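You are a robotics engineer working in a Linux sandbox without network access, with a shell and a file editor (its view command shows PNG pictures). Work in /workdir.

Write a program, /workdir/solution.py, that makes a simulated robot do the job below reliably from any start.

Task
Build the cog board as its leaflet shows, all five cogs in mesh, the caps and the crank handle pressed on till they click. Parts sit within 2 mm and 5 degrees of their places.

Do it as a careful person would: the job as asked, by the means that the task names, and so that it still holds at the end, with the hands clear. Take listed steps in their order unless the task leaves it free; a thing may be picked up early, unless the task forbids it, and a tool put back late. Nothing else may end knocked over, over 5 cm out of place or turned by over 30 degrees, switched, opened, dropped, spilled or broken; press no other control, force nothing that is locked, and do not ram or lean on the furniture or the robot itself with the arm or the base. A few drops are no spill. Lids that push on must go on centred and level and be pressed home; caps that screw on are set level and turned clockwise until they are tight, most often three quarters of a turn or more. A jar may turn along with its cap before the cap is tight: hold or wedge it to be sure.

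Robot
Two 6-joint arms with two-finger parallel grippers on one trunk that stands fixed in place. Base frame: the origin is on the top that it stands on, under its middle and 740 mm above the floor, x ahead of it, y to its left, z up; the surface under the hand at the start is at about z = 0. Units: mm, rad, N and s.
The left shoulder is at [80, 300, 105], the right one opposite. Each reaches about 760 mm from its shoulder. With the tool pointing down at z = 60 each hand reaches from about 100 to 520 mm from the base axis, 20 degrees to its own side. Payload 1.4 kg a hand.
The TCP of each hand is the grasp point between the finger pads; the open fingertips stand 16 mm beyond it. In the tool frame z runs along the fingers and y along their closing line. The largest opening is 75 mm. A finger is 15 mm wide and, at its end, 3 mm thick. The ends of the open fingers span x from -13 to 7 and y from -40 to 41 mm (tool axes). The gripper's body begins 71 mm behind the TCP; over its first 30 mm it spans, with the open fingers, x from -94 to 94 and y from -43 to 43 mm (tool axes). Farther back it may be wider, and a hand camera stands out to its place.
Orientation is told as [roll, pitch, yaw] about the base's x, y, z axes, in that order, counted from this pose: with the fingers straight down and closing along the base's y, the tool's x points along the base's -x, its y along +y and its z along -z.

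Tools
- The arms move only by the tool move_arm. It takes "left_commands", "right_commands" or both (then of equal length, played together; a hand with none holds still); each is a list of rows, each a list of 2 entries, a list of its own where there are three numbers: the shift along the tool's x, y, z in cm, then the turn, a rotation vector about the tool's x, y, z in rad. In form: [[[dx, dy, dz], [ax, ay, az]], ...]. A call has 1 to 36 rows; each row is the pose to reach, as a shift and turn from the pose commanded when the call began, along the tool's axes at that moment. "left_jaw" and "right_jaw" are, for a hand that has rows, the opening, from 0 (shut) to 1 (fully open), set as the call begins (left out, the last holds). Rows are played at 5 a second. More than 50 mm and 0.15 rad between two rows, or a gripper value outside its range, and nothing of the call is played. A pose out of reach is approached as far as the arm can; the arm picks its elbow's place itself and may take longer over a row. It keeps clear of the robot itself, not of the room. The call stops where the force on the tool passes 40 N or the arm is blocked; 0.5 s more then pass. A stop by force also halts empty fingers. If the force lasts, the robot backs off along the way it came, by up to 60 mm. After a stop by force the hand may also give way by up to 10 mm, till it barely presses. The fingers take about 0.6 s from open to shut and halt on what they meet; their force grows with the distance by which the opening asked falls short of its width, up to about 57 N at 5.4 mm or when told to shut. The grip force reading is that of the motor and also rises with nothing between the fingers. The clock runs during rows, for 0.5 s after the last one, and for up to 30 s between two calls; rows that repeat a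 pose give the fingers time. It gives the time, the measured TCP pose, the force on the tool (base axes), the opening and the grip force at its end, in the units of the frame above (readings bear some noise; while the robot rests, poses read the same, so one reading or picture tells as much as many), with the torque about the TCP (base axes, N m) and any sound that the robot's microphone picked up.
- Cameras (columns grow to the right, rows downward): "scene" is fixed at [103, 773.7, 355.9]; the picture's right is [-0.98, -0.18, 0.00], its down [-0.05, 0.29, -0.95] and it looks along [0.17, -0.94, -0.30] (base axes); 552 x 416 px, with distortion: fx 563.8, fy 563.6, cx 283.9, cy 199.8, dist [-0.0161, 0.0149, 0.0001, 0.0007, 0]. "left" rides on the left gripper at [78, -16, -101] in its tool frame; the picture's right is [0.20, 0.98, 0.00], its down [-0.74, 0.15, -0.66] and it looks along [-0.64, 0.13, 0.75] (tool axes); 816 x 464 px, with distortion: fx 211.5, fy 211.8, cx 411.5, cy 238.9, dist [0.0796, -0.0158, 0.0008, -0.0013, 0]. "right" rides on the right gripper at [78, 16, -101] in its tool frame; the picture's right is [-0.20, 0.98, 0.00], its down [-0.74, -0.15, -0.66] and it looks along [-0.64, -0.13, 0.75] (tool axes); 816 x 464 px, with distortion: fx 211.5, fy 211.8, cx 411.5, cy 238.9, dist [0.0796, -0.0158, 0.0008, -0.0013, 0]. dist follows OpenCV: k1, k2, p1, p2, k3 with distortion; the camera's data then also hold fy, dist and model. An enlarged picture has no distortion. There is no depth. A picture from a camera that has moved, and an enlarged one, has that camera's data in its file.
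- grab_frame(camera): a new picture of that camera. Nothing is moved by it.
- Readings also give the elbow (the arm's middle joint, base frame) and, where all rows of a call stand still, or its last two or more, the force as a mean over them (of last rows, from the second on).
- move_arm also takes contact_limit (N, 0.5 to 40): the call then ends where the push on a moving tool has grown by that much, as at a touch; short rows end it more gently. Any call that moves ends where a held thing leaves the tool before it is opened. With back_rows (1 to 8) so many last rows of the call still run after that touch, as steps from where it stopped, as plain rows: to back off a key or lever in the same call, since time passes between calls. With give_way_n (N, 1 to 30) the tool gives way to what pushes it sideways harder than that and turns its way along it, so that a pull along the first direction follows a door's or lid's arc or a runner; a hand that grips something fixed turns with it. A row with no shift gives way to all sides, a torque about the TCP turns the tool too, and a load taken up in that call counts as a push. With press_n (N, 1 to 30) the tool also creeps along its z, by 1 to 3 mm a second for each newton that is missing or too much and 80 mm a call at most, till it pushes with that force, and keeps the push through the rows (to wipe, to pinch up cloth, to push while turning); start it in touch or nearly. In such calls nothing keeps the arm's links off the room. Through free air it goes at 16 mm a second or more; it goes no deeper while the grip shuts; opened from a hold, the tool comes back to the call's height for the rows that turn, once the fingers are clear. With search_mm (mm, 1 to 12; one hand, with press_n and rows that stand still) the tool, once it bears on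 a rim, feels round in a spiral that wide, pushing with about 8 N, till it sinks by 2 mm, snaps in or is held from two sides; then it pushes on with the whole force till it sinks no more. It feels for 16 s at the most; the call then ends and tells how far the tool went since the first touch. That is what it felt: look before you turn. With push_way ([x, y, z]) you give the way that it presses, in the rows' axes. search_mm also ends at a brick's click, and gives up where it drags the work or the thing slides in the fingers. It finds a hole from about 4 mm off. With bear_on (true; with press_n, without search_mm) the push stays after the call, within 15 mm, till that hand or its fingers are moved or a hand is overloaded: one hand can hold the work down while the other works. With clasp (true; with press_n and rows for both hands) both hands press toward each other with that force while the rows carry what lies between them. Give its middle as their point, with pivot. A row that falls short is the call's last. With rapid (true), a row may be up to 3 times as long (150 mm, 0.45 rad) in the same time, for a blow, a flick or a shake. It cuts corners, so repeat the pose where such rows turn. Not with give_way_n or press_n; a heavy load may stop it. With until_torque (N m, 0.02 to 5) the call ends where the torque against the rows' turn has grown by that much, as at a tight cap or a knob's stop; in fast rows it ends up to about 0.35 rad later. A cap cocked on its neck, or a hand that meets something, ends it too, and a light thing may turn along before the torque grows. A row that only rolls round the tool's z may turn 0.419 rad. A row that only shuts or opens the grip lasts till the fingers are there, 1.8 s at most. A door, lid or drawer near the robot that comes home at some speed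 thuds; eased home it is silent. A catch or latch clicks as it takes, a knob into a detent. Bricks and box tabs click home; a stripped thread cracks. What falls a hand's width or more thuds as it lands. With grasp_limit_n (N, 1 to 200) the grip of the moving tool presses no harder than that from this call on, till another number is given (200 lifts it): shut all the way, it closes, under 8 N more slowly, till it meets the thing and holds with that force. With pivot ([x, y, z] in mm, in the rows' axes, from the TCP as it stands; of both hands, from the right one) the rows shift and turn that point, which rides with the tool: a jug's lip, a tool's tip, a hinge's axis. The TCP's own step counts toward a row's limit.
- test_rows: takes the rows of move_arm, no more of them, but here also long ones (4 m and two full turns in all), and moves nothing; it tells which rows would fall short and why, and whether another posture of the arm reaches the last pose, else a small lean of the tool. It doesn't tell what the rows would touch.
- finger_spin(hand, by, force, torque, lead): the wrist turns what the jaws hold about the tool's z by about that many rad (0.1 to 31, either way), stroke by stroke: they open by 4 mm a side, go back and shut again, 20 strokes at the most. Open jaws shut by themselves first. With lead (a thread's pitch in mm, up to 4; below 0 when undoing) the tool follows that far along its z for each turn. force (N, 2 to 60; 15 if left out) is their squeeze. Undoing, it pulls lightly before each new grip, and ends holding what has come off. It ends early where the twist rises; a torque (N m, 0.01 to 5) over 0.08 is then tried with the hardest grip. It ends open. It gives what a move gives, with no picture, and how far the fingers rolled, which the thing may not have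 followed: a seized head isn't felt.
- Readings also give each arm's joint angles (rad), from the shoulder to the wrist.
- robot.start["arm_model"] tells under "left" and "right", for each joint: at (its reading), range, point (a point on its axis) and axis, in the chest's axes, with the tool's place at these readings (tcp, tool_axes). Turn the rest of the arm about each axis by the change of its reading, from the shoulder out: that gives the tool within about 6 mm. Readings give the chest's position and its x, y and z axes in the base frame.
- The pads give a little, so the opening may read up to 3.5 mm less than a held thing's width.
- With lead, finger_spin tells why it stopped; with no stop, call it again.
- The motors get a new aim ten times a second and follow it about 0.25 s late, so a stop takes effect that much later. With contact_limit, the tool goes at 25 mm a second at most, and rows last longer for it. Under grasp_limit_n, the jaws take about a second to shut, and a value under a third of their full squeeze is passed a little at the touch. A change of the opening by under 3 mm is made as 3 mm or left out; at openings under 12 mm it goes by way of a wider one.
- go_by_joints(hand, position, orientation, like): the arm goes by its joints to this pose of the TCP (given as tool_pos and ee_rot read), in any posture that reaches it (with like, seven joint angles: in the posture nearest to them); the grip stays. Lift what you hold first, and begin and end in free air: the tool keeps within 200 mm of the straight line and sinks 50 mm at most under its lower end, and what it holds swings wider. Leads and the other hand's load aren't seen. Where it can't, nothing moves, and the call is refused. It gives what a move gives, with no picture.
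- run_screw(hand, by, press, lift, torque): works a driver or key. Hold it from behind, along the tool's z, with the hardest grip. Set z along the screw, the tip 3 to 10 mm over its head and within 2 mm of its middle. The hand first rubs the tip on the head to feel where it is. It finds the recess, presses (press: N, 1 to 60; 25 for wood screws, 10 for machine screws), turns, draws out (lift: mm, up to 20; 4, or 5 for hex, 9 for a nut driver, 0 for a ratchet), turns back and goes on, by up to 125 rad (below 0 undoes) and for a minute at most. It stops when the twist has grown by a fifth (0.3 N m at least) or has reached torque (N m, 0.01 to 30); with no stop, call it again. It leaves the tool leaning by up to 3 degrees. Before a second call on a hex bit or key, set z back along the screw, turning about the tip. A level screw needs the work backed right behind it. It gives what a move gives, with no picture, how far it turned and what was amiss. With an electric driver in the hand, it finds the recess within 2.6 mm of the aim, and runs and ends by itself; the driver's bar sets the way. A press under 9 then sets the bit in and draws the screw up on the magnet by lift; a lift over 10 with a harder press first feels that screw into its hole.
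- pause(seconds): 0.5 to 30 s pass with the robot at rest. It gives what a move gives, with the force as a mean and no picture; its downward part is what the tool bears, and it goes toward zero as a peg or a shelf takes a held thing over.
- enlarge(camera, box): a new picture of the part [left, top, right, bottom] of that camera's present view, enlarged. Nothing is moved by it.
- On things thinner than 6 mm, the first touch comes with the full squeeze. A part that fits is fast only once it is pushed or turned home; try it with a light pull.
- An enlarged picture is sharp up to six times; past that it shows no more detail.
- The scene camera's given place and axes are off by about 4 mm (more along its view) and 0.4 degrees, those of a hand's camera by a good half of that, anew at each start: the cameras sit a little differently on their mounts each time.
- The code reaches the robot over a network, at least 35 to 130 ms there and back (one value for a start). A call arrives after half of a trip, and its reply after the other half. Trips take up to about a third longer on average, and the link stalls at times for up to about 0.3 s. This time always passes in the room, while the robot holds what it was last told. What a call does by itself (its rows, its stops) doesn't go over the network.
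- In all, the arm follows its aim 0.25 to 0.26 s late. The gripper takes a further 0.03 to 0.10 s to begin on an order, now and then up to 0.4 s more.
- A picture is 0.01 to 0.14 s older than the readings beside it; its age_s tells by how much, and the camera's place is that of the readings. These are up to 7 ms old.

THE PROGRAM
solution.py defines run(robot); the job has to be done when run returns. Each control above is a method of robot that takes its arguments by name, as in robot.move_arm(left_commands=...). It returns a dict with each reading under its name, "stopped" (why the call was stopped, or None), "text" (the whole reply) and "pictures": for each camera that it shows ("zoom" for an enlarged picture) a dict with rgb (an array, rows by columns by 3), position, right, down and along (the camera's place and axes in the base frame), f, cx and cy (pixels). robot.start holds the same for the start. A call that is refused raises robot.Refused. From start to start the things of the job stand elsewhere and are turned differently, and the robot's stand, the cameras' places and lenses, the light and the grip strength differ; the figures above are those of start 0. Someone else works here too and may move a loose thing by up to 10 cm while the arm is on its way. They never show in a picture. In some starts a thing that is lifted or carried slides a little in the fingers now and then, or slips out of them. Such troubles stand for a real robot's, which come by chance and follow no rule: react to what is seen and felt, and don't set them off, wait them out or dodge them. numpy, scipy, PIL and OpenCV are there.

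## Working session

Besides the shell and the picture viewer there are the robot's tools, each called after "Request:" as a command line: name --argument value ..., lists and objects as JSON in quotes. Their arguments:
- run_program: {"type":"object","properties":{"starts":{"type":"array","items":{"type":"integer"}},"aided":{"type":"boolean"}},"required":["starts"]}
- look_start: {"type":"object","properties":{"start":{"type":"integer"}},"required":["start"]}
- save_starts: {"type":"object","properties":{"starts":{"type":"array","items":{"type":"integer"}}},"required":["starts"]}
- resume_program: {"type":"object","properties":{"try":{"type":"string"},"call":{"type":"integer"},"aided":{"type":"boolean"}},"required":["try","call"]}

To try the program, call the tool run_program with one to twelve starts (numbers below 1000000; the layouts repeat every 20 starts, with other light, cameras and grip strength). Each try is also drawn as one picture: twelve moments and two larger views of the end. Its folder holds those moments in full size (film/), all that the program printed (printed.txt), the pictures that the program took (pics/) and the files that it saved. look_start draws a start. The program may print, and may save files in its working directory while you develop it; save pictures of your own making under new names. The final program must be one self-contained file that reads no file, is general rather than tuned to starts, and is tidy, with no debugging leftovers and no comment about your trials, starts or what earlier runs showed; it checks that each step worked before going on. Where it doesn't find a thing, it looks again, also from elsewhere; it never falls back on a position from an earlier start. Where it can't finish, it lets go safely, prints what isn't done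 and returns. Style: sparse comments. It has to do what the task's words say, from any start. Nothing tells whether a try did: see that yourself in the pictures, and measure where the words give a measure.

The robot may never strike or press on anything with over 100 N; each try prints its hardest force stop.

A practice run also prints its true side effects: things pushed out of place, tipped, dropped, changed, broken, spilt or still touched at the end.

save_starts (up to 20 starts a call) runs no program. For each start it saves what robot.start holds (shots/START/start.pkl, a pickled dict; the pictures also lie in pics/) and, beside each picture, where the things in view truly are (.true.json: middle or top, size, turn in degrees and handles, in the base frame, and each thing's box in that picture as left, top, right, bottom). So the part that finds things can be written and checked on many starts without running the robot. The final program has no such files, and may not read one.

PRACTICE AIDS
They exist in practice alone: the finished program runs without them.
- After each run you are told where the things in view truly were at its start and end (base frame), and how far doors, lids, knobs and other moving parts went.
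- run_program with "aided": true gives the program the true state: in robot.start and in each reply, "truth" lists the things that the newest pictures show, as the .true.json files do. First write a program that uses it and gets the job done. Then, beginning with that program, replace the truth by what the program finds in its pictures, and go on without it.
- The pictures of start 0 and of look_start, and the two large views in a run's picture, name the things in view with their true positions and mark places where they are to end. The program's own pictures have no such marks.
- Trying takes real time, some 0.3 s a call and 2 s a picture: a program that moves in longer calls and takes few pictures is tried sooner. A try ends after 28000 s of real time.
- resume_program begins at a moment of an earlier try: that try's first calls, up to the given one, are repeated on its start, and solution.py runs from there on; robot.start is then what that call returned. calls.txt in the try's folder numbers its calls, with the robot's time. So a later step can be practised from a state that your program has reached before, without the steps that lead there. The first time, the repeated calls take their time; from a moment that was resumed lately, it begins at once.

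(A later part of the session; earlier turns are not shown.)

```bash
cd /workdir && cat src/a_geom.py src/b_vision.py
```

```text
"""Builds the cog board: five cogs in mesh, five caps and the crank handle."""
import cv2
import numpy as np
from scipy.spatial import ConvexHull
from scipy.spatial.transform import Rotation

PI = np.pi
DOWN = np.diag([-1.0, 1.0, -1.0])
norm = np.linalg.norm


# ---------------------------------------------------------------- poses

def rot(v):
    return cv2.Rodrigues(np.array(v, float))[0]


def rotvec(R):
    return cv2.Rodrigues(np.ascontiguousarray(R[:3, :3]))[0].ravel()


def pose(p=(0, 0, 0), R=None):
    T = np.eye(4)
    T[:3, 3] = p
    if R is not None:
        T[:3, :3] = R
    return T


def spin(yaw, p=(0, 0, 0)):
    return pose(p, rot([0, 0, yaw]))


def inv(T):
    return pose(-T[:3, :3].T @ T[:3, 3], T[:3, :3].T)


def apply(T, X):
    return np.asarray(X, float) @ T[:3, :3].T + T[:3, 3]


def nudge(T, d):
    return pose(T[:3, 3] + d[:3], rot(d[3:]) @ T[:3, :3])


def between(A, B):
    """The shift and turn d with nudge(A, d) == B."""
    turn = Rotation.from_matrix(B[:3, :3] @ A[:3, :3].T).as_rotvec()
    return np.r_[B[:3, 3] - A[:3, 3], turn]


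def raised(T, h):
    return pose([0, 0, h]) @ T


def apart(A, B):
    return norm(A[:2, 3] - B[:2, 3])


def bearing(v):
    return np.arctan2(v[1], v[0])


def heading(T):
    return bearing(T[:, 0])


def lean(T):
    return np.arccos(np.clip(T[2, 2], -1, 1))


def wrap(a, period=2 * PI):
    return (a + period / 2) % period - period / 2


def tool_pose(p, yaw, tilt=0.0):
    """Fingers down at p; a positive tilt points them away from the camera."""
    return pose(p, rot([0, 0, yaw]) @ rot([0, -tilt, 0]) @ DOWN)


# ---------------------------------------------------------------- arm geometry

LINKS = [([0, 0, 0], 2), ([19.5, 0, 0], 1), ([0, 0, 264], 1),
         ([-59.9, 0, 245.35], 1), ([-0.26, 0, 73.7], 0), ([0, 0, 0], 2)]
FLANGE = pose([-44.05, 0, -166.4], DOWN)
LOW = np.array([-2.5, -1.5, 0.08, -1.5, -1.5, -2.02])
HIGH = np.array([2.5, 2.0, 3.0, 1.5, 1.5, 2.02])


def forward(base, q, frames=False):
    T, chain = pose(base), []
    for j, (shift, axis) in enumerate(LINKS):
        turn = rot(np.eye(3)[axis] * q[j])
        T = T @ pose(shift, rot([0, -PI, 0]) @ turn if j == 4 else turn)
        chain.append(T)
    T = T @ FLANGE
    return (T, chain) if frames else T


def jacobian(base, q):
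    T, chain = forward(base, q, True)
    axes = np.array([F[:3, link[1]] for F, link in zip(chain, LINKS)])
    arms = T[:3, 3] - np.array([F[:3, 3] for F in chain])
    return np.vstack([np.cross(axes, arms).T, axes.T])


def inverse(base, T):
    """Joint angles for a tool pose (elbow up), or None out of reach."""
    W = T @ inv(FLANGE)
    x, y, z = W[:3, 3] - base
    swing = np.arctan2(y, x)
    R = rot([0, 0, -swing]) @ W[:3, :3]
    pitch = np.arctan2(R[0, 2], R[2, 2])
    x, _, z = np.array([np.hypot(x, y) - 19.5, 0, z]) + rot([0, pitch, 0]) @ LINKS[4][0]
    upper, fore = 264.0, np.hypot(59.9, 245.35)
    cosine = (x * x + z * z - upper ** 2 - fore ** 2) / (2 * upper * fore)
    if abs(cosine) > 0.995:
        return None
    bend = np.arccos(cosine)
    shoulder = np.arctan2(x, z) - np.arctan2(fore * np.sin(bend), upper + fore * cosine)
    elbow = bend + np.arctan2(59.9, 245.35)
    return np.array([swing, shoulder, elbow, wrap(pitch + PI - shoulder - elbow),
                     -np.arcsin(R[1, 2]), np.arctan2(R[1, 0], R[1, 1])])


# ---------------------------------------------------------------- shapes

def ring(r, z, centre=(0, 0), n=36):
    a = np.arange(n) * 2 * PI / n
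    return np.c_[centre[0] + r * np.cos(a), centre[1] + r * np.sin(a), np.full(n, float(z))]


def lathe(profile, centre=(0, 0), n=36):
    return np.array([ring(r, z, centre, n) for r, z in profile])


def slab(half_x, half_y, z0, z1, fillet, y=0.0):
    rings = []
    for a in np.array([0, 1, 2, 2, 3, 4]) * PI / 4:
        r = max(fillet * np.sin(a), 0.01)
        z = (z0 + fillet if len(rings) < 3 else z1 - fillet) - fillet * np.cos(a)
        edge = []
        for k, signs in enumerate([(1, 1), (-1, 1), (-1, -1), (1, -1)]):
            t = PI / 2 * (k + np.arange(4) / 3)
            edge += list(np.multiply(signs, [half_x - fillet, half_y - fillet]) + r * np.c_[np.cos(t), np.sin(t)])
        edge = np.array(edge) + [0, y]
        ahead = np.roll(edge, -1, 0)
        points = [p + (q - p) * s for k, (p, q) in enumerate(zip(edge, ahead))
                  for s in (np.arange(16) / 16 if k % 4 == 3 else [0])]
        rings.append(np.c_[points, np.full(len(points), z)])
    return np.array(rings)


def gear(teeth):
    pitch = 2.5 * teeth
    root = pitch - 6.1
    flank = [(np.sqrt(root ** 2 - 3.35 ** 2), 3.35), (pitch + 0.3, 3.12), (pitch + 4.4, 1.08)]
    tooth = [(x, -y, 0) for x, y in flank] + [(x, y, 0) for x, y in flank[::-1]]
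    tooth.append((root * np.cos(PI / teeth), root * np.sin(PI / teeth), 0))
    edge = np.vstack([apply(spin(2 * PI * k / teeth), tooth) for k in range(teeth)])
    return np.array([edge - [0, 0, 0.3], edge + [0, 0, DISC]])


def hull(points):
    planes = ConvexHull(np.reshape(points, (-1, 3))).equations
    return np.unique(planes.round(4), axis=0)


class Mesh:
    """Closed solids, each given as a stack of rings."""

    def __init__(self, *solids):
        points, quads, edges, normals, spots, self.lids = [], [], [], [], [], []
        first = face = 0
        for solid in solids:
            m, n, _ = solid.shape
            flat = solid.reshape(-1, 3)
            index = first + np.arange(m * n).reshape(m, n)
            ahead = np.roll(index, -1, 1)
            quad = np.stack([index[:-1], ahead[:-1], ahead[1:], index[1:]], -1).reshape(-1, 4)
            corner = flat[quad - first]
            normals += [np.cross(corner[:, 2] - corner[:, 0], corner[:, 3] - corner[:, 1]), [[0, 0, -1], [0, 0, 1]]]
            spots += [corner.mean(1), [solid[0, 0], solid[-1, 0]]]
            side = face + np.arange((m - 1) * n).reshape(m - 1, n)
            face += side.size + 2
            tier = np.vstack([np.full(n, face - 2), side, np.full(n, face - 1)])
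            edges += [np.stack([index, ahead, tier[1:], tier[:-1]], -1).reshape(-1, 4),
                      np.stack([index[:-1], index[1:], np.roll(side, 1, 1), side], -1).reshape(-1, 4)]
            points.append(flat)
            quads.append(quad)
            self.lids += [index[0], index[-1]]
            first += m * n
        self.points, self.quads, self.edges, self.normals, self.spots = map(
            np.vstack, (points, quads, edges, normals, spots))

    def mask(self, view, T):
        out = np.zeros(view.valid.shape, np.uint8)
        X = apply(T, self.points)
        u = np.round(np.clip(view.pixels(X), -5000, 5000) * 16).astype(np.int32)
        ahead = X[:, 2] > 10
        for quad in u[self.quads[ahead[self.quads].all(1)]]:
            cv2.fillConvexPoly(out, quad, 1, 8, 4)
        for lid in self.lids:
            if ahead[lid].sum() > 2:
                cv2.fillPoly(out, [u[lid[ahead[lid]]]], 1, 8, 4)
        return out

    def outline(self, view, T):
        """Model points along the silhouette, with their pixels and outward normals."""
        front = ((inv(T)[:3, 3] - self.spots) * self.normals).sum(1) > 0
        X = apply(T, self.points)
        u = view.pixels(X)
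        e = self.edges[front[self.edges[:, 2]] != front[self.edges[:, 3]]]
        e = e[(X[e[:, :2], 2] > 20).all(1) & (view.inside(u[e[:, :2]], -300)).all(1)]
        along = u[e[:, 1]] - u[e[:, 0]]
        length = norm(along, axis=1) + 1e-9
        run = np.r_[0, np.cumsum(length)]
        marks = np.arange(1.5, run[-1], 3.0)
        k = np.searchsorted(run, marks) - 1
        share = ((marks - run[k]) / length[k])[:, None]
        P = self.points[e[k, 0]] * (1 - share) + self.points[e[k, 1]] * share
        n = along[k, ::-1] * [-1, 1] * (np.where(front[e[k, 2]], 1, -1) / length[k])[:, None]
        u = view.pixels(apply(T, P))
        keep = view.inside(u, 5) & (pick(view.valid, u) > 0)
        if keep.any():
            own = self.mask(view, T)
            keep &= (pick(own, u + 2 * n) == 0) & (pick(own, u + 4 * n) == 0)
        return P[keep], u[keep], n[keep]


class Kind:
    """A sort of part: its looks, its bulk and where the fingertips take it."""

    def __init__(self, name, colour, mesh, bulk, width, tips, teeth=0):
        self.name, self.colour, self.width, self.tips, self.teeth = name, colour, width, tips, teeth
        self.mesh, self.bulk = mesh, bulk
        self.layers = [(mesh, colour)]
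        self.hulls = [hull(lathe([(r, z0), (r, z1)], (x, 0), 12)) for x, r, z0, z1 in bulk]
        self.radius = max(b[1] for b in bulk)
        self.height = max(b[3] for b in bulk)


def cog(colour, teeth, pin=False):
    solids = [gear(teeth), lathe([(11, DISC), (11, 24.8), (10.6, 25.2)])]
    bulk = [(0, 2.5 * teeth + 4.5, 0, 12), (0, 11.3, 12, 26)] + [(CRANK, 3.6, 12, PIN_TOP)] * pin
    return Kind(colour + " cog", colour, Mesh(*solids), bulk, 22.0, 14.0, teeth)


def fingers(width):
    solids = []
    for side in (1, -1):
        rings = []
        for z, front, back, thick, inner in FINGER:
            P = np.array([(front, inner, z), (front, inner + thick, z),
                          (back, inner + min(thick, 4), z), (back, inner, z)])
            P[:, 1] = side * (P[:, 1] + width / 2)
            rings.append(P[::side])
        solids.append(np.array(rings))
    return solids


def hand_hulls(width):
    return [(PALM_HULL, np.eye(4))] + [(planes, pose([0, side * width / 2, 0]))
                                       for side, planes in FINGER_HULLS]


TIP = 15.3
FINGER = [(-62, 6.6, -87, 24, 3), (-45, 6.57, -58.4, 18.4, 2.96),
          (-11.75, 6.37, -29.2, 6.93, 0.73), (14.85, 6.36, -5.15, 3.08, -0.17)]
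FINGER_HULLS = [(side, hull(solid[k:k + 2])) for side, solid in zip((1, -1), fingers(0)) for k in range(3)]
PALM_HULL = hull([(x, y, z) for x in (-96, 25) for y in (-52, 52) for z in (-200, -60)])

DISC, CRANK, PIN_TOP = 10.7, 26.4, 22.6
BOARD_TOP, SHOULDER, STUD_TOP = 21.0, 48.3, 57.6
BOARD_HALF = np.array([75.0, 165.0])
PEG = [(5, BOARD_TOP), (5, 47.4), (4.2, SHOULDER), (3.35, SHOULDER + 0.01), (3.35, 56), (1.75, STUD_TOP)]
PEG_MESH = Mesh(lathe(PEG, n=20))
BOARD = [(Mesh(slab(*BOARD_HALF, 3, BOARD_TOP, 3.1)), "board"),
         (Mesh(slab(65.1, 7.5, 20, 24.6, 1.2, 152.5)), "red")]
COGS = [cog("red", 16, True), cog("yellow", 8), cog("blue", 14), cog("green", 10), cog("orange", 12)]
CAP = Kind("cap", "white", Mesh(lathe([(10, 0), (10, 12.45), (6, 16.6)])), [(0, 10, 0, 16.5)], 20.0, 3.0)
HANDLE = Kind("handle", "purple", Mesh(lathe([(7.6, 0), (7.6, 12.4), (9, 23.7), (9, 41.7), (6, 46)])),
              [(0, 9, 0, 46)], 18.0, 27.0)
KINDS = COGS + [CAP, HANDLE]
LINKS_BETWEEN_PEGS = [2.5 * (a.teeth + b.teeth) + 1 for a, b in zip(COGS, COGS[1:])]


# ---------------------------------------------------------------- pictures

# hue, hue tolerance, least and most saturation, least value
COLOURS = {"wood": (34, 15, 0.25, 0.72, 0.25), "red": (358, 14, 0.5, 1, 0.14),
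           "yellow": (50, 10, 0.6, 1, 0.2), "blue": (213, 14, 0.55, 1, 0.2),
           "green": (110, 28, 0.42, 1, 0.12), "orange": (21, 10, 0.68, 1, 0.2),
           "purple": (275, 25, 0.35, 1, 0.1), "dark": (0, 200, -1, 0.2, -1)}


def pick(image, u):
    return image[np.clip(np.rint(u[..., 1]).astype(int), 0, image.shape[0] - 1),
                 np.clip(np.rint(u[..., 0]).astype(int), 0, image.shape[1] - 1)]


def white_balance(picture):
    """Gains that make the gripper's body, always in view, a neutral grey."""
    image = cv2.GaussianBlur(picture["rgb"].astype(np.float32), (0, 0), 1.5)
    grey = np.median(image[370:450, 350:460].reshape(-1, 3), 0) + 1e-3
    return (grey.mean() / grey * (52 / grey.mean()) ** 0.6).astype(np.float32)


def camera_pose(picture):
    axes = np.c_[picture["right"], picture["down"], picture["along"]]
    return pose(picture["position"], Rotation.from_matrix(axes).as_matrix())


class View:
    """An undistorted, colour-balanced picture."""

    def __init__(self, picture, gain):
        self.f, self.centre = picture["f"], np.array([picture["cx"], picture["cy"]]) - 0.5
        rgb = picture["rgb"]
        self.size = np.array(rgb.shape[1::-1])
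        self.valid = np.ones(rgb.shape[:2], np.uint8)
        if "dist" in picture:
            K = [np.array([[self.f, 0, self.centre[0]], [0, fy, self.centre[1]], [0, 0, 1]])
                 for fy in (picture["fy"], self.f)]
            maps = cv2.initUndistortRectifyMap(K[0], np.array(picture["dist"]), None, K[1],
                                               rgb.shape[1::-1], cv2.CV_32FC1)
            rgb = cv2.remap(rgb, *maps, cv2.INTER_CUBIC)
            y, x = np.indices(rgb.shape[:2])
            near = np.hypot(x - self.centre[0], y - self.centre[1]) < 1.85 * self.f
            self.valid = (near & self.inside(np.dstack(maps), 2)).astype(np.uint8)
        self.image = cv2.GaussianBlur(rgb.astype(np.float32), (0, 0), 0.7) * gain
        self.hsv = cv2.split(cv2.cvtColor(self.image / 255, cv2.COLOR_RGB2HSV))
        self.masks = {}

    def pixels(self, X):
        return X[..., :2] / np.maximum(X[..., 2:], 1e-3) * self.f + self.centre

    def ray(self, u):
        return np.r_[(u - self.centre) / self.f, 1]

    def inside(self, u, margin):
        return ((u >= margin) & (u < self.size - margin)).all(-1)

    def mask(self, colour):
        if colour not in self.masks:
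            h, s, v = self.hsv
            if colour == "board":
                found = self.mask("wood") + self.mask("red") > 0
            elif colour == "white":
                r, g, b = cv2.split(self.image)
                found = (s < 0.17) & (v > 0.4) & (r + b > 1.87 * g)
            else:
                hue, spread, low, high, value = COLOURS[colour]
                found = (np.abs((h - hue + 180) % 360 - 180) < spread) & (s > low) & (s <= high) & (v > value)
                if colour == "dark":
                    found &= v < 0.38
            self.masks[colour] = (found & (self.valid > 0)).astype(np.float32)
        return self.masks[colour]

    def slope(self, blur=0):
        """How fast the colour changes, in shares of the brightness per pixel."""
        image = np.log(self.image + 20)
        image = cv2.GaussianBlur(image, (0, 0), blur) if blur else image
        return np.sqrt((cv2.Sobel(image, -1, 1, 0) ** 2 + cv2.Sobel(image, -1, 0, 1) ** 2).sum(2)) / 8

    def edges(self, u, n, reach, colour, lenient=False):
        """Offsets along n to the nearest edge of that colour, and which were found."""
        t = np.arange(-reach - 3, reach + 3.01, 0.5)
        grid = (u[:, None] + n[:, None] * t[:, None]).astype(np.float32)

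        def across(image):
            return cv2.remap(image, grid[..., 0], grid[..., 1], cv2.INTER_LINEAR, borderMode=cv2.BORDER_REPLICATE)

        line, t = across(self.image), t[6:-6]
        slope = norm(line[:, 7:-5] - line[:, 5:-7], axis=2)
        own = across(self.mask(colour or "wood"))
        if colour:
            drop = np.clip(own[:, 1:-11] - own[:, 11:-1], 0, 1)
            score = np.minimum(slope, 25) * np.maximum(drop, 0.45 * lenient) + 0.02 * slope * (drop > 0.4)
        else:
            score = slope * own[:, 2:-10] * 0.7
        peak = np.zeros(slope.shape, bool)
        peak[:, 1:-1] = (slope[:, 1:-1] >= slope[:, :-2]) & (slope[:, 1:-1] > slope[:, 2:])
        score = score * peak * np.exp(-0.7 * (t / reach) ** 2)
        i, k = np.arange(len(u)), np.clip(score.argmax(1), 1, len(t) - 2)
        a, b, c = slope[i, k - 1], slope[i, k], slope[i, k + 1]
        offset = t[k] + 0.25 * np.clip((a - c) / np.minimum(a - 2 * b + c, -1e-6), -1, 1)
        return offset, (score[i, k] > 2.5) & (pick(self.valid, u + n * (offset[:, None] + 3)) > 0)


def hidden(X, blockers, margin):
    """Which points (camera frame) lie behind any of the convex blockers."""
    out = np.zeros(len(X), bool)
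    for planes, T in blockers:
        normals = planes[:, :3] @ T[:3, :3].T
        room = margin + normals @ T[:3, 3] - planes[:, 3]
        rate = X @ normals.T
        with np.errstate(divide="ignore", invalid="ignore"):
            t = room / rate
        enter = np.where(rate < 0, t, 0).max(1)
        leave = np.where(rate > 0, t, 1).min(1)
        out |= enter < np.minimum(leave, 1)
    return out


class Fit:
    """Pose of a model in the camera frame from its silhouette edges, given a prior."""

    def __init__(self, views, layers, prior, covariance, blockers, reaches, start=None, margin=1.0):
        self.pose = prior if start is None else start
        belief = np.linalg.inv(covariance)
        for reach in reaches:
            matches, seen = self.match(views, layers, blockers, reach, margin)
            P, u, n, f, layer = matches
            for _ in range(3):
                X = apply(self.pose, P)
                miss = ((X[:, :2] / X[:, 2:] - u) * n).sum(1) * X[:, 2]
                pull = np.c_[n, -(X[:, :2] * n).sum(1) / X[:, 2]]
                J = np.c_[pull, np.cross(X - self.pose[:3, 3], pull)]
                pixel = X[:, 2] / f
                scale = np.maximum(reach / 4, 0.35 * pixel)
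                weight = 1 / (1 + (miss / scale) ** 2) / ((0.6 * pixel) ** 2 + 0.04 + (reach / 3) ** 2)
                self.information = J.T @ (J * weight[:, None])
                self.pose = nudge(self.pose, -np.linalg.solve(
                    self.information + belief, J.T @ (weight * miss) + belief @ between(prior, self.pose)))
        agree = np.abs(miss) < 0.3 + 0.6 * pixel
        self.seen = seen
        self.agree = np.bincount(layer[agree], minlength=len(layers))
        self.quality = self.agree.sum() / (seen.sum() + 5)
        self.covariance = np.linalg.inv(self.information + belief)
        shift = between(prior, self.pose)
        self.surprise = np.sqrt(shift @ belief @ shift)

    def match(self, views, layers, blockers, reach, margin):
        found, seen = [np.zeros((0, 9))], np.zeros(len(layers), int)
        for view in views:
            for k, (mesh, colour) in enumerate(layers):
                if colour is None and reach > 2.5:
                    continue
                P, u, n = mesh.outline(view, self.pose)
                X = apply(self.pose, P)
                free = ~hidden(X, blockers, margin)
                if not free.any():
                    continue
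                P, u, n = P[free], u[free], n[free]
                span = np.clip(reach * view.f / np.median(X[free, 2]), 1.5, 45)
                offset, ok = view.edges(u, n, span, colour, reach < 2.2)
                u = (u + n * offset[:, None] - view.centre) / view.f
                found.append(np.c_[P, u, n, np.full(len(P), view.f), np.full(len(P), k)][ok])
                seen[k] += len(P)
        found = np.vstack(found)
        return (found[:, :3], found[:, 3:5], found[:, 5:7], found[:, 7], found[:, 8].astype(int)), seen


# ---------------------------------------------------------------- finding things

def spread(T, sigma):
    """Covariance of a pose whose uncertainties are given along the axes of T."""
    A = np.kron(np.eye(2), T[:3, :3]) * sigma
    return A @ A.T


def hand_mask(view, tool, width):
    palm = np.array([[(25, -52, z), (25, 52, z), (-96, 52, z), (-96, -52, z)] for z in (-125, -60)], float)
    return cv2.dilate(Mesh(palm, *fingers(width)).mask(view, tool), np.ones((5, 5), np.uint8))


def guess_board(view, camera, covered):
    """Rough poses of the board, from a top view of the wood-coloured area."""
    cell = 5.0
    x, y = np.mgrid[0:620:cell, -650:650:cell]
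    X = apply(inv(camera), np.dstack([x, y, np.full(x.shape, 17.0)]))
    u = view.pixels(X)
    known = (X[..., 2] > 0) & view.inside(u, 0) & (pick(view.valid, u) > 0) & (pick(covered, u) == 0)
    wood, red = (pick(view.mask(colour), u) * known for colour in ("wood", "red"))
    parts = sum(pick(view.mask(kind.colour), u) for kind in KINDS) > 0
    other = (known & ~parts & (wood == 0)).astype(np.float32)
    offsets = np.dstack(np.mgrid[-42:43, -42:43]) * cell
    found = []
    for yaw in np.arange(60) * PI / 30:
        p = offsets @ rot([0, 0, yaw])[:2, :2]
        out = (np.abs(p) - BOARD_HALF).max(2)
        inside, rim = out < 0, (out > 5) & (out < 25)
        strip = (np.abs(p[..., 0]) < 68) & (np.abs(p[..., 1] - 153) < 12)
        score = sum(cv2.filter2D(image, -1, kernel.astype(np.float32), borderType=cv2.BORDER_CONSTANT)
                    for image, kernel in ((wood, inside - 2.0 * rim - strip), (other, 0.5 * rim - inside), (red, 3 * strip)))
        k = score.argmax()
        found.append((score.flat[k], spin(yaw, [x.flat[k], y.flat[k], 0])))
    score, best = max(found, key=lambda f: f[0])
    return [best, best @ spin(PI)] if score > 400 else []


def find_pegs(shots):
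    """The five pegs in the board's frame, from (view, board pose, covered pixels) triples."""
    x, y = np.mgrid[-55:55:0.6, -150:140:0.6]
    spots = np.dstack([x, y, np.zeros(x.shape)])
    total, count = np.zeros(x.shape), np.zeros(x.shape)
    marks = [(a, r, z) for a in (90, -90) for r, z in ((5, 25), (5, 31), (5, 37), (5, 43), (5, 47), (3.3, 55))]
    marks += [(a, 3.3, 56.3) for a in (-45, 0, 45)] + [(a, 5, BOARD_TOP) for a in (135, 180, 225)]
    for view, T, covered in shots:
        away = (spots - inv(T)[:3, 3]) * [1, 1, 0]
        away /= norm(away, axis=2, keepdims=True)
        slope = view.slope()
        slope = slope / (slope + 0.05)
        scale = view.f / T[2, 3]
        ridge = cv2.GaussianBlur(slope, (0, 0), max(0.2 * scale, 0.4)) - cv2.GaussianBlur(slope, (0, 0), max(scale, 2))
        usable = cv2.erode((view.mask("wood") + view.mask("orange") > 0) & (1 - covered), np.ones((5, 5), np.uint8))
        for angle, r, z in marks:
            u = view.pixels(apply(T, spots + away @ rot([0, 0, np.radians(angle)]).T * r + [0, 0, z])).astype(np.float32)
            ok = view.inside(u, 3) & (pick(usable, u) > 0)
            total += ok * cv2.remap(ridge, u[..., 0], u[..., 1], cv2.INTER_LINEAR)
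            count += ok
    score = (total / (count + 10)).astype(np.float32)
    peaks = np.flatnonzero(score == cv2.dilate(score, np.ones((5, 5), np.uint8)))
    peaks = peaks[np.argsort(-score.flat[peaks])[:120]]
    places, worth = np.c_[x.flat[peaks], y.flat[peaks]], score.flat[peaks]
    step = places[:, None] - places
    chains, value = [[k] for k in range(len(peaks))], worth
    for link in LINKS_BETWEEN_PEGS:
        options = value[:, None] - 0.003 * (norm(step, axis=2) - link) ** 2 - 9 * (step[..., 1] < 10)
        chains = [chains[j] + [k] for k, j in enumerate(options.argmax(0))]
        value = options.max(0) + worth
    return places[chains[value.argmax()]]


def overlap(a, b):
    return (a & b).sum() / max((a | b).sum(), 1)


def centroid(mask):
    m = cv2.moments(mask.astype(np.uint8), True)
    return np.array([m["m10"], m["m01"]]) / max(m["m00"], 1)


def lay_on(view, camera, u, height):
    """Where a pixel's ray meets a level plane."""
    ray = camera[:3, :3] @ view.ray(u)
    return camera[:3, 3] + ray * (height - camera[2, 3]) / min(ray[2], -1e-3)


def find_parts(view, camera, covered, kind, ground):
    """(score, pose) of each patch of colour that has the outline of such a part standing upright."""
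    clear = (view.valid > 0) & (covered == 0)
    colour = ((view.mask(kind.colour) > 0) & clear).astype(np.uint8)
    colour = cv2.morphologyEx(colour, cv2.MORPH_CLOSE, np.ones((3, 3), np.uint8))
    n, labels, stats, middles = cv2.connectedComponentsWithStats(colour)
    found = []
    for k in np.flatnonzero(stats[1:, 4] > 25) + 1:
        middle = 0.45 * kind.height
        p = lay_on(view, camera, middles[k], middle)
        p = lay_on(view, camera, middles[k], middle + ground(p)) - [0, 0, middle]
        size = stats[k, 4] * (apply(inv(camera), p)[2] / view.f) ** 2 / (4 * kind.radius * max(kind.radius, middle))
        if not (0 < p[0] < 580 and abs(p[1]) < 720 and 0.15 < size < 3):
            continue
        patch, tries = labels == k, []
        for turn in range(6 if kind.teeth else 1):
            for _ in range(1 if turn else 3):
                T = spin(turn * PI / 3 / max(kind.teeth, 1), p)
                whole = kind.mesh.mask(view, inv(camera) @ T) > 0
                shown = whole & clear
                if shown.any():
                    p = p + lay_on(view, camera, middles[k], p[2] + middle) - lay_on(view, camera, centroid(shown), p[2] + middle)
            tries.append((overlap(shown, patch) * min(0.3 + shown.sum() / (whole.sum() + 1), 1), T))
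        score, T = max(tries, key=lambda t: t[0])
        if score > 0.45:
            found.append((score, T))
    return found


def turn_to_pin(view, T, trust=0.0):
    """The red cog's pose turned by whole teeth so that its x axis runs through the pin."""
    turns = [T @ spin(k * PI / 8) for k in range(16)]
    probe = [(CRANK + dx, dy, z) for dx in (-1.5, 1.5) for dy in (-1.5, 1.5) for z in (15, 17.5, 20)]
    wood = view.mask("wood") - 0.5 * view.mask("red")
    scores = [pick(wood, view.pixels(apply(turn, probe))).mean() for turn in turns]
    scores[0] += trust
    note("pin", np.argmax(scores), np.sort(scores)[-3:])  #dbg
    return turns[np.argmax(scores)]
```

```bash
cd /workdir && cat src/c_arm.py src/d_eyes.py
```

```text
# ---------------------------------------------------------------- arms

STIFFNESS = np.array([80, 80, 80, 10, 10, 10]) * 1e3
FRICTION = np.array([5, 17, 13, 12, 9, 11]) * 1e-3
BACKLASH = np.array([2.6, 1.2, 0.4, 0.9, 1.6, 1.5]) * 1e-3
STICK = np.array([3, 5, 3.5, 3, 3, 3.5]) * 1e-3
LOW_LIFT = 68.0
SUBSETS = [np.flatnonzero([n >> j & 1 for j in range(6)]) for n in range(1, 64)]

# Errors of an arm's readings: joint offsets, sag, tool, base, and what is left at the present pose.
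ERROR_MEAN = np.r_[np.zeros(6), -0.01, -0.003, -0.025, -0.03, np.zeros(17)]
ERROR_SPREAD = np.r_[[0.04] * 6, 0.01, 0.01, 0.015, 0.015, [1.5] * 3, [0.01] * 3, [40.0] * 3, 0.005, 0.005,
                     [0.5] * 3, [0.002] * 3]
DRIFT = slice(21, 27)


class Setback(Exception):
    """A step did not work and has to be taken up again."""


class Arm:
    """Drives one arm joint by joint, making up for friction."""

    def __init__(self, robot, side):
        self.robot, self.side = robot, side
        self.sign = 1 if side == "left" else -1
        self.base = np.array([60.0, 300.0 * self.sign, 105.0])
        self.error = ERROR_MEAN.copy()
        self.lag = np.array([FRICTION, FRICTION])
        self.slack = np.zeros(6)
        self.q = self.aim = None
        self.snapped = self.synced = False
        self.read(robot.start)
        picture = robot.start["pictures"][side]
        self.mount = self.told_mount = inv(self.reading) @ camera_pose(picture)
        self.mount_doubt = np.diag([2.0] * 3 + [0.004] * 3) ** 2
        self.gain = white_balance(picture)
        self.looked_from = self.reading
        self.load = self.grasp = None

    def read(self, reply):
        a = np.array(reply[self.side + "_joint angles"])
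        R = Rotation.from_euler("xyz", reply[self.side + "_ee_rot"]).as_matrix() @ DOWN
        self.width, self.text = reply[self.side + "_width"], reply["text"]
        self.snapped |= "snap" in self.text or "click" in self.text
        self.force = np.array(reply[self.side + "_ft_force"])
        self.arrive(pose(reply[self.side + "_tool_pos"], R),
                    np.r_[-self.sign * a[0], a[1], a[3], a[4], self.sign * (a[5] - PI / 2), self.sign * a[6]])

    def arrive(self, reading, rough):
        q = inverse(self.base, reading)
        q = rough if q is None else q
        if self.q is not None:
            self.slack = np.clip(self.slack + q - self.q, -BACKLASH, BACKLASH)
        self.q, self.reading = q, reading

    def model(self, q, error=None):
        """Where the tool truly is at these joint angles."""
        e = self.error if error is None else error
        T, J = forward(self.base, q), jacobian(self.base, q)
        weight = (J[2] + np.cross(J[3:].T, T[:3, :3] @ [-40, 0, -120])[:, 2]) / 300
        T = forward(self.base, q + e[:6] + np.r_[0, e[6:10], 0] * weight) @ nudge(np.eye(4), e[10:16])
        stand = pose(self.base + e[16:19], rot([e[19], e[20], 0])) @ pose(-self.base)
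        return nudge(stand @ T, e[DRIFT])

    @property
    def joints(self):
        return self.q - self.slack

    @property
    def tool(self):
        return self.model(self.joints)

    @property
    def held(self):
        return self.tool @ self.grasp

    @property
    def camera(self):
        return self.tool @ self.mount

    def solve(self, T):
        q = self.joints
        for _ in range(3):
            q = inverse(self.base, forward(self.base, q) @ inv(self.model(q)) @ T)
            if q is None:
                return None
        return q if (q > LOW).all() and (q < HIGH).all() else None

    def sync(self):
        """Makes the commanded pose a known one."""
        q = np.clip(self.q, LOW, HIGH)
        T = forward(self.base, q)
        angles = Rotation.from_matrix(T[:3, :3] @ DOWN).as_euler("xyz")
        self.read(self.robot.go_by_joints(hand=self.side, position=T[:3, 3].tolist(), orientation=angles.tolist()))
        self.aim, self.synced = q, True

    def rows(self, poses):
        start = inv(forward(self.base, self.aim))
        return [[((start @ T)[:3, 3] / 10).tolist(), between(np.eye(4), start @ T)[3:].tolist()] for T in poses]

    def play(self, aims, jaw=None):
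        steps = [self.aim]
        for aim in aims:
            d = between(forward(self.base, steps[-1]), forward(self.base, aim))
            n = int(max(norm(d[:3]) / 45, norm(d[3:]) / 0.14)) + 1
            steps += list(np.linspace(steps[-1], aim, n + 1)[1:])
        for k in range(1, len(steps), 36):
            part = steps[k:k + 36]
            order = {self.side + "_commands": self.rows([forward(self.base, q) for q in part])}
            if jaw is not None:
                order[self.side + "_jaw"] = min(jaw / 75, 1.0)
            reply = self.robot.move_arm(**order)
            self.aim = part[-1]
            self.read(reply)
            trace(self, reply, part)  #dbg
            if reply["stopped"] or "out of reach" in self.text:
                self.aim, self.synced = self.q, False
                raise Setback("the %s arm was stopped: %s" % (self.side, reply["stopped"] or "out of reach"))

    def back_off(self):
        up = self.reading[2, :3] * np.clip(120 - self.reading[2, 3], 0, 70) / 10
        rows = [[(up * k / 4).tolist(), [0, 0, 0]] for k in range(1, 5)]
        self.read(self.robot.move_arm(**{self.side + "_commands": rows}))
        self.sync()

    def can_reach(self, T, spare):
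        """Whether the tool can come down to T, and `spare` nearer to the base, without meeting the robot."""
        inward = (self.base - T[:3, 3]) * [1, 1, 0]
        if norm(inward) > 230:
            return True
        q = self.solve(pose(inward * spare / norm(inward)) @ T)
        if q is None:
            return False
        rows = self.rows([forward(self.base, posture) for posture in self.climb(q, T[2, 3] + 80)[::-1]])
        return "short" not in self.robot.test_rows(**{self.side + "_commands": rows})["text"]

    def ahead(self, way):
        return np.where(way > 0, self.lag[0], -self.lag[1]) * (way != 0)

    def follow(self, path, jaw=None, free=True):
        """Runs through joint angles, each joint led by its friction."""
        way, mark, turned, aims = np.zeros(6), self.joints, self.q, []
        for q in path:
            moves = np.abs(q - mark) > 0.003
            new = np.where(moves, np.sign(q - mark), way)
            turned, way, mark = np.where(new != way, mark, turned), new, np.where(moves, q, mark)
            aims.append(q + self.ahead(way) + np.where(way == 0, self.slack, way * BACKLASH))
        self.play(aims + aims[-1:], jaw)
        moved = (self.q - turned) * way > 0.012
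        self.slack = np.where(moved, way * BACKLASH, self.slack)
        if not free:
            return
        lag = self.aim - self.q
        if (np.abs(lag) > FRICTION + 0.035).any():
            raise Setback("the %s arm fell short of its aim" % self.side)
        for j in np.flatnonzero(moved & (lag * way > 0)):
            self.lag[int(way[j] < 0), j] += 0.25 * (abs(lag[j]) - self.lag[int(way[j] < 0), j])

    def path(self, q0, q1, step):
        """Joint angles along a straight line, bent out where it comes near the arm's base."""
        a, b = (forward(self.base, q)[:3, 3] - self.base for q in (q0, q1))
        nearest = min(norm(a[:2]), norm(b[:2]), 240)
        n = int(max(norm(b - a) / step, np.abs(q1 - q0).max() / 0.13)) + 1
        out = []
        for s in np.arange(1, n + 1) / n:
            plain, p = q0 + (q1 - q0) * s, a + (b - a) * s
            p[:2] *= max(nearest / norm(p[:2]), 1)
            T = forward(self.base, plain)
            swing = bearing(p) - bearing(T[:3, 3] - self.base)
            q = inverse(self.base, pose(self.base + p, rot([0, 0, swing]) @ T[:3, :3]))
            out.append(plain if q is None else np.clip(q, LOW, HIGH))
        return out

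    def above(self, q, height):
        """The posture over q with the tool at least that high, kept away from the edges of the reach."""
        T = self.model(q)
        if T[2, 3] >= height:
            return q
        out = (T[:3, 3] - self.base) * [1, 1, 0]
        r = norm(out)
        least = np.clip(150 - r, 0, 1.5 * max(height - LOW_LIFT, 0))
        for shift in least + np.sign(250 - r) * np.array([0, 10, 20, 35, 50, 70]):
            for tilt in (0, 0.1, 0.25, 0.45):
                change = np.r_[out * shift, np.cross(out, [0, 0, tilt])] / r
                found = self.solve(nudge(raised(T, height - T[2, 3]), change))
                if found is not None:
                    return found
        raise Setback("the %s arm cannot rise here" % self.side)

    def climb(self, q, height):
        return [q, self.above(q, min(height, LOW_LIFT)), self.above(q, height)]

    def goal(self, T):
        q = self.solve(T)
        if q is None:
            raise Setback("out of the %s arm's reach" % self.side)
        return q

    def line(self, T, jaw=None, step=15.0):
        self.follow(self.path(self.joints, self.goal(T), step), jaw)

    def travel(self, T, height, jaw=None):
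        """Up to a safe height, over, and down to T."""
        end = self.goal(T)
        stops = self.climb(self.joints, height) + self.climb(end, height)[::-1]
        path = []
        for q0, q1, step in zip(stops, stops[1:], (20, 20, 35, 20, 20)):
            if np.abs(q1 - q0).max() > 0.002:
                path += self.path(q0, q1, step) + [q1]
        self.follow(path or [end], jaw)

    def grip(self, width):
        self.play([self.q] * 4, width)

    def holds(self, kind):
        return -4.5 < self.width - kind.width < 1.5

    def settle(self, goal, point, tolerance, later=()):
        """Inches single joints till a point of the tool is where it would be at goal.

        Joints in `later` are left alone and counted as if they were there already.
        """
        later = list(later)
        target = forward(self.base, goal) @ pose(point)
        J = jacobian(self.base, goal)
        J[:3] += np.cross(J[3:].T, target[:3, 3] - forward(self.base, goal)[:3, 3]).T
        J /= np.array(tolerance)[:, None]
        scatter = ((J * STICK) ** 2).sum(0)
        last = np.zeros(6)
        for attempt in range(12):
            off = goal - self.joints
            off[later] = 0
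            miss = J @ off
            if miss @ miss < 1.5 + 0.25 * attempt:
                break
            options = []
            for subset in SUBSETS:
                if not set(subset) & set(later):
                    move = np.zeros(6)
                    move[subset] = np.linalg.lstsq(J[:, subset], miss, rcond=None)[0]
                    options.append((((miss - J @ move) ** 2).sum() + 0.3 * scatter[subset].sum(), move))
            move = min(options, key=lambda option: option[0])[1]
            way = np.sign(move)
            lead = self.ahead(way) * np.clip(0.6 + 25 * np.abs(move), 0, 1)
            lead = np.where(way == last, way * np.maximum(way * lead, way * (self.aim - self.q)), lead)
            self.play([self.q + lead + np.where(way == last, 0.7, 1) * move])
            last = way

    def dip(self, goal):
        """Sinks by the shoulder joint alone, so that the other joints stay as they were settled."""
        for extra in (0.003, 0.009, 0.015, 0.021):
            left = goal[1] - self.joints[1]
            if left < 0.002:
                return
            self.play([self.q + np.eye(6)[1] * ((left + extra) * share + self.lag[0, 1])
                       for share in (0.3, 0.6, 1, 1)])
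            note("dipped", "%.1f" % ((goal[1] - self.joints[1]) * 1000), self.force)  #dbg

    def push(self, force):
        """Leans straight down with this force, as far as the joints' springs allow."""
        offset = jacobian(self.base, self.q).T @ [0, 0, -force, 0, 0, 0] / STIFFNESS
        sunk = norm((forward(self.base, self.q + offset) - self.reading)[:3, 3])
        aim = self.q + offset * min(135 / sunk, 1)
        self.play([(self.aim + aim) / 2, aim, aim])


class Tracker:
    """Kalman filter over both arms' errors and the board's pose."""

    def __init__(self, arms):
        n = len(ERROR_MEAN)
        self.arms, self.board = arms, None
        self.slots = {arm: np.arange(k * n, (k + 1) * n) for k, arm in enumerate(arms)}
        self.P = np.diag(np.r_[np.tile(ERROR_SPREAD, 2), np.ones(6)] ** 2)
        for arm in arms:
            self.anchor(arm)

    def anchor(self, arm):
        """Ties the model down: where an arm rests at first, its tool is about where it is read."""
        k, here = np.ix_(self.slots[arm], self.slots[arm]), arm.tool[:3, 3]
        H = np.array([arm.model(arm.q, arm.error + 1e-4 * d)[:3, 3] - here for d in np.eye(len(arm.error))]).T / 1e-4
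        gain = self.P[k] @ H.T @ np.linalg.inv(H @ self.P[k] @ H.T + 4.0 ** 2 * np.eye(3))
        arm.error += gain @ (arm.reading[:3, 3] - here)
        self.P[k] -= gain @ H @ self.P[k]

    def loosen_board(self, shift, turn):
        self.P[-6:, -6:] += np.diag([shift, shift, 0, 0, 0, turn]) ** 2

    def reset_board(self, T):
        self.board = spin(heading(T), [T[0, 3], T[1, 3], 0])
        self.P[-6:], self.P[:, -6:] = 0, 0
        self.P[-6:, -6:] = np.diag([25, 25, 0.1, 0.0005, 0.0005, 0.15]) ** 2

    def arm_moved(self, arm):
        d = between(arm.looked_from, arm.reading)
        keep = np.exp(-(norm(d[:3]) + 150 * norm(d[3:]) + 3) / 80)
        arm.looked_from = arm.reading
        arm.error[DRIFT] *= keep
        k = self.slots[arm][DRIFT]
        self.P[k] *= keep
        self.P[:, k] *= keep
        self.P[k, k] += (1 - keep ** 2) * ERROR_SPREAD[DRIFT] ** 2

    def predict(self, arm, joints):
        """The board in the camera's frame, its sensitivity to the state, and its covariance."""
        def seen(d):
            return inv(arm.model(joints, arm.error + d[:-6]) @ arm.mount) @ nudge(self.board, d[-6:])

        k = np.r_[self.slots[arm], -6:0]
        T = seen(np.zeros(len(k)))
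        H = np.zeros((6, len(self.P)))
        H[:, k] = np.array([between(T, seen(1e-4 * d)) for d in np.eye(len(k))]).T / 1e-4
        return T, H, H @ self.P @ H.T

    def update(self, arm, joints, H, covariance, fit):
        gain = self.P @ H.T @ np.linalg.inv(covariance)
        for _ in range(4):
            d = gain @ between(inv(arm.model(joints) @ arm.mount) @ self.board, fit.pose)
            self.board = nudge(self.board, d[-6:])
            for each in self.arms:
                each.error += d[self.slots[each]]
        self.P -= gain @ (covariance - fit.covariance) @ gain.T
        self.P = (self.P + self.P.T) / 2


# ---------------------------------------------------------------- what is where

class Thing:
    """A loose part as last seen."""

    def __init__(self, kind, T, score):
        self.kind, self.pose, self.score, self.sightings = kind, T, score, 1

    @property
    def belief(self):
        """Far sightings count less: the leaflet behind the board shows the parts too."""
        return self.score + 0.08 * min(self.sightings - 1, 2) - max(self.pose[0, 3] - 470, 0) / 300


class Seat:
    """A place on the board; `pose` is that of the part in it, in the board's frame."""

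    def __init__(self, kind, peg, level, entry):
        self.kind, self.peg, self.level = kind, peg, level
        self.depth = entry - level
        self.lift = self.depth + 22
        self.exact = kind is COGS[0]
        self.name = kind.name if kind is not CAP else "cap over the " + COGS[peg].name
        self.pose, self.done = None, False


class Scene:
    """Keeps track of the board and the parts through the hand cameras."""

    def __init__(self, robot, arms):
        self.robot, self.arms = robot, arms
        self.tracker = Tracker(arms)
        self.pegs, self.peg_doubt = None, None
        self.things, self.overviews = [], []
        self.seats = [Seat(kind, k, BOARD_TOP, STUD_TOP) for k, kind in enumerate(COGS)]
        self.seats += [Seat(CAP, k, SHOULDER, STUD_TOP) for k in range(5)]
        self.seats.append(Seat(HANDLE, 0, BOARD_TOP + 12, BOARD_TOP + PIN_TOP))

    @property
    def board(self):
        return self.tracker.board

    def filled(self):
        return [seat for seat in self.seats if seat.pose is not None]

    def ground(self, p):
        on_board = self.board is not None and (np.abs(apply(inv(self.board), p)[:2]) < BOARD_HALF).all()
        return BOARD_TOP if on_board else 2.0

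    def goal(self, seat):
        """Where a seat's part belongs on the board; cogs turned to mesh, the crank as in the leaflet."""
        if seat.kind is HANDLE:
            return pose(np.r_[apply(self.seats[0].pose, [CRANK, 0, 0])[:2], seat.level])
        phase = -PI / 2
        if seat.kind.teeth and seat.peg:
            mate = self.seats[seat.peg - 1]
            line = bearing(self.pegs[seat.peg] - self.pegs[mate.peg])
            phase = line + PI + (PI - wrap((heading(mate.pose) - line) * mate.kind.teeth)) / seat.kind.teeth
        return spin(phase, np.r_[self.pegs[seat.peg], seat.level])

    def place(self, seat):
        return self.board @ self.goal(seat)

    # pictures

    def wide(self, arm):
        return self.take(arm, self.robot.grab_frame(camera=arm.side)["pictures"][arm.side])

    def zoom(self, arm, centre, radius):
        """An enlarged picture of a ball round a point of the room."""
        lens = self.robot.start["pictures"][arm.side]
        X = apply(inv(arm.camera), centre)
        x = X[:2] / max(X[2], 30)
        u = x * (1 + lens["dist"][0] * min(x @ x, 2)) * lens["f"] + [lens["cx"], lens["cy"]]
        size = np.array(lens["rgb"].shape[1::-1])
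        half = size / 2 / np.clip(size[1] / 2 / (radius * lens["f"] / max(X[2], 30) * np.sqrt(1 + x @ x)), 1.5, 5)
        u = np.clip(u, half, size - half)
        box = [int(v) for v in np.r_[np.ceil(u - half), u + half]]
        return self.take(arm, self.robot.enlarge(camera=arm.side, box=box)["pictures"]["zoom"])

    def take(self, arm, picture):
        arm.arrive(camera_pose(picture) @ inv(arm.told_mount), arm.q)
        self.tracker.arm_moved(arm)
        return View(picture, arm.gain)

    def blockers(self, arm, board=None, but=None):
        """Convex bodies that may hide things from this camera."""
        tool = inv(arm.mount)
        out = [(planes, tool @ T) for planes, T in hand_hulls(arm.width)]
        if arm.load is not None and but is not arm:
            out += [(planes, tool @ arm.grasp) for planes in arm.load.hulls]
        if self.board is not None:
            board = inv(arm.camera) @ self.board if board is None else board
            out += [(planes, board @ seat.pose) for seat in self.filled() if seat is not but for planes in seat.kind.hulls]
        return out

    def covered(self, arm, view):
        mask = hand_mask(view, inv(arm.mount), arm.width)
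        if arm.load is not None:
            mask |= arm.load.mesh.mask(view, inv(arm.mount) @ arm.grasp)
        return mask

    def calibrate(self, arm, view):
        """Corrects the camera's place on the hand from the fingers' outline."""
        T = inv(arm.mount)
        roots = hull([(x, y, z) for x in (-100, 8) for y in (-90, 90) for z in (-70, -38)])
        fit = Fit([view], [(Mesh(*[solid[1:] for solid in fingers(arm.width)]), "dark")], T, arm.mount_doubt,
                  [(roots, T)], [6, 4, 2.5, 1.5, 1, 0.7])
        note("mount", arm.side, fit.quality, fit.seen, between(arm.told_mount, inv(fit.pose)))  #dbg
        snap("mount", [view], [(Mesh(*fingers(arm.width)), fit.pose)])  #dbg
        if fit.quality > 0.4:
            arm.mount, arm.mount_doubt = inv(fit.pose), fit.covariance + np.diag([0.3] * 3 + [0] * 3) ** 2

    # the board

    def fit_board(self, arm, views):
        T, H, covariance = self.tracker.predict(arm, arm.joints)
        doubt = np.sqrt(np.trace(covariance[:3, :3]) + 200 ** 2 * np.trace(covariance[3:, 3:]))
        reaches = [r for r in (70, 50, 50, 40, 28, 20, 14, 10, 6, 3.5, 2, 1.2, 0.8) if r < max(2.2 * doubt, 7)]
        layers = BOARD + ([] if self.pegs is None else [(Mesh(*[lathe(PEG, p, 20) for p in self.pegs]), None)])
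        fit = Fit(views, layers, T, covariance, self.blockers(arm, T), reaches)
        share = (fit.agree + 3) / (fit.seen + 3)
        fit.good = (fit.agree[0] > 60 and share[0] > 0.7 and share[1] > 0.3 and share[-1] > 0.3 and fit.surprise < 9
                    and np.trace(fit.covariance[:3, :3]) < 3 ** 2)
        fit.accept = lambda: self.tracker.update(arm, arm.joints, H, covariance, fit)
        note("board", arm.side, fit.good, fit.agree, fit.seen, "doubt %.1f surprise %.1f" % (doubt, fit.surprise), np.sqrt(np.diag(fit.covariance))[:3])  #dbg
        return fit

    def see_board(self, arm, views):
        """Updates the board's pose, searching for it anew if it is not where it was."""
        tracker = self.tracker
        before = tracker.board, tracker.P.copy()
        fit = None
        if self.board is not None:
            for shift in (0.2, 5):
                tracker.loosen_board(shift, shift / 150)
                fit = self.fit_board(arm, views)
                if fit.good:
                    break
        if fit is None or not fit.good:
            tries = []
            for T in guess_board(views[0], arm.camera, self.covered(arm, views[0])):
                tracker.reset_board(T)
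                fit = self.fit_board(arm, views)
                if fit.good and (fit.agree[1] > 15 or fit.agree[2:].sum() > 80):
                    tries.append((fit, tracker.board))
            if not tries:
                tracker.board, tracker.P = before
                snap("noboard", views, [] if fit is None else [(m, fit.pose) for m, _ in BOARD])  #dbg
                return False
            fit, tracker.board = max(tries, key=lambda t: 2 * t[0].agree.sum() - t[0].seen.sum())
        fit.accept()
        if self.pegs is not None:
            self.refine_pegs(views, fit.pose, self.blockers(arm))
        return True

    def refine_pegs(self, views, board, blockers):
        found = np.zeros(5, bool)
        for k, peg in enumerate(self.pegs):
            T = board @ pose(np.r_[peg, 0])
            fit = Fit(views, [(PEG_MESH, None)], T, spread(T, [1, 1, 0.05, 1e-4, 1e-4, 1e-4]), blockers, [2, 1.2, 0.8])
            if fit.agree[0] > 15 and fit.quality > 0.5:
                axes = board[:3, :2]
                noise = np.linalg.inv(axes.T @ fit.information[:3, :3] @ axes + 0.1 * np.eye(2)) + 0.2 ** 2 * np.eye(2)
                doubt = self.peg_doubt[k] + 0.2 ** 2 * np.eye(2)
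                gain = doubt @ np.linalg.inv(doubt + noise)
                self.pegs[k] = peg + gain @ ((inv(board) @ fit.pose)[:2, 3] - peg)
                self.peg_doubt[k], found[k] = doubt - gain @ doubt, True
        return found

    def measure_pegs(self, shots):
        """Finds the pegs in enlarged pictures of the board; true if all five are confirmed."""
        self.pegs = find_pegs([shot[:3] for shot in shots])
        self.peg_doubt = np.array([np.eye(2)] * 5)
        found = sum(self.refine_pegs([view], T, blockers).astype(int) for view, T, _, blockers in shots)
        links = norm(np.diff(self.pegs, axis=0), axis=1)
        note("pegs", self.pegs.ravel(), links, found)  #dbg
        for view, T, _, blockers in shots: snap("pegs", [view], [(PEG_MESH, T @ pose(np.r_[p, 0])) for p in self.pegs])  #dbg
        if found.min() < 2 or np.abs(links - LINKS_BETWEEN_PEGS).max() > 1.5:
            self.pegs = None
        return self.pegs is not None

    # the parts

    def spot_things(self, arm, joints, view, covered):
        camera = arm.model(joints) @ arm.mount
        for seat in self.filled():
            mask = seat.kind.mesh.mask(view, inv(camera) @ self.board @ seat.pose)
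            covered = covered | cv2.dilate(mask, np.ones((5, 5), np.uint8))
        for kind in filter(self.wanted, KINDS):
            for score, T in find_parts(view, camera, covered, kind, self.ground):
                same = [t for t in self.things if t.kind is kind and apart(t.pose, T) < 25]
                if not same:
                    self.things.append(Thing(kind, T, score))
                    continue
                same[0].sightings += score > 0.65 and apart(same[0].pose, T) < 12
                if score > same[0].score:
                    same[0].pose, same[0].score = T, score

    def wanted(self, kind):
        return sum(seat.kind is kind and seat.pose is None for seat in self.seats)

    def best(self, kind, least=0.72):
        """The likeliest sightings, at most as many as there are such parts left."""
        found = [t for t in self.things if t.kind is kind and t.belief > least]
        return sorted(found, key=lambda t: -t.belief)[:self.wanted(kind)]

    def measure(self, arm, views, kind, T, sigma, reaches, but=None):
        """Fits a part near the pose T of the room; gives the fit and the pose."""
        T = inv(arm.camera) @ T
        fit = Fit(views, kind.layers, T, spread(T, sigma), self.blockers(arm, but=but), reaches)
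        snap(kind.colour, views, [(kind.mesh, fit.pose)], self.blockers(arm, but=but))  #dbg
        note("measure", kind.name, "%.2f" % fit.quality, fit.seen, (arm.camera @ fit.pose)[:3, 3], "lean %.1f" % np.degrees(lean(arm.camera @ fit.pose)), np.sqrt(np.diag(fit.covariance))[:3])  #dbg
        return fit, arm.camera @ fit.pose

    def see_thing(self, arm, thing):
        """Looks closely at a loose part and updates its pose; false if it is not about."""
        kind, view = thing.kind, self.wide(arm)
        covered = self.covered(arm, view)
        self.spot_things(arm, arm.joints, view, covered)
        self.things.remove(thing)
        found = [(apart(T, thing.pose) - 60 * score, T)
                 for score, T in find_parts(view, arm.camera, covered, kind, self.ground)
                 if apart(T, thing.pose) < 140 and not self.seated_at(kind, T)]
        for _, T in sorted(found, key=lambda f: f[0])[:2]:
            close = self.zoom(arm, apply(T, [0, 0, kind.height / 2]), max(kind.radius, kind.height / 2) + 14)
            again = [S for _, S in find_parts(close, arm.camera, self.covered(arm, close), kind, self.ground)
                     if apart(S, T) < 12]
            fit, T = self.measure(arm, [close], kind, (again + [T])[0],
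                                  [5, 5, 4, 0.015, 0.015, 0.1], [4, 2.5, 1.5, 1, 0.7])
            if fit.quality > 0.65:
                thing.pose = arm.camera @ turn_to_pin(close, fit.pose) if kind is COGS[0] else T
                thing.score = 1 + fit.quality
                self.things = [t for t in self.things
                               if t.kind is not kind or self.wanted(kind) > 1 and apart(t.pose, T) > 18] + [thing]
                return True
        return False

    def seated_at(self, kind, T):
        return any(seat.kind is kind and apart(self.board @ seat.pose, T) < 45 for seat in self.filled())

    def see_load(self, arm, views):
        """Updates how the part sits in the fingers."""
        kind, tool = arm.load, inv(arm.mount)
        start = arm.grasp.copy()
        start[1, 3] = 0
        for loose, reaches in ((1, [3, 2, 1.2, 0.8, 0.6]), (3, [9, 6, 4, 2.5, 1.5, 1, 0.6])):
            sigma = np.array([1.2 * loose, 0.5, 1.2 * loose, 0.008, 0.015 * loose ** 2, 0.03 * loose])
            fit = Fit(views, kind.layers, tool @ start, spread(tool, sigma), self.blockers(arm, but=arm), reaches, margin=0.6)
            note("load", kind.name, "%.2f" % fit.quality, fit.seen, "surprise %.1f" % fit.surprise, between(arm.grasp, arm.mount @ fit.pose) * [1, 1, 1, 57, 57, 57], np.sqrt(np.diag(fit.covariance))[:3])  #dbg
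            if fit.quality > 0.7 and fit.surprise < 4:
                break
        snap("load", views, [(kind.mesh, fit.pose)], self.blockers(arm, but=arm))  #dbg
        if fit.quality > 0.55:
            arm.grasp = arm.mount @ fit.pose
        return fit.quality > 0.55

    def see_seat(self, arm, views, seat):
        """Measures the part in a seat; true if it is down and level. A cog's turn is updated."""
        fit, T = self.measure(arm, views, seat.kind, self.board @ seat.pose,
                              [0.6, 0.6, 2, 0.02, 0.02, 0.1], [3.5, 2, 1.2, 0.8], but=seat)
        if seat.exact:
            T = arm.camera @ turn_to_pin(views[-1], fit.pose, 1.0)
        T = inv(self.board) @ T
        off = T[:3, 3] - self.goal(seat)[:3, 3]
        note("seat", seat.name, off, "lean %.1f turn %.1f" % (np.degrees(lean(T)), np.degrees(wrap(heading(T) - heading(seat.pose)))))  #dbg
        good = fit.quality > 0.55 and norm(off[:2]) < 2 and abs(off[2]) < 3 and lean(T) < 0.08
        if good:
            seat.pose = spin(heading(T), np.r_[T[:2, 3], seat.level])
        return good
```

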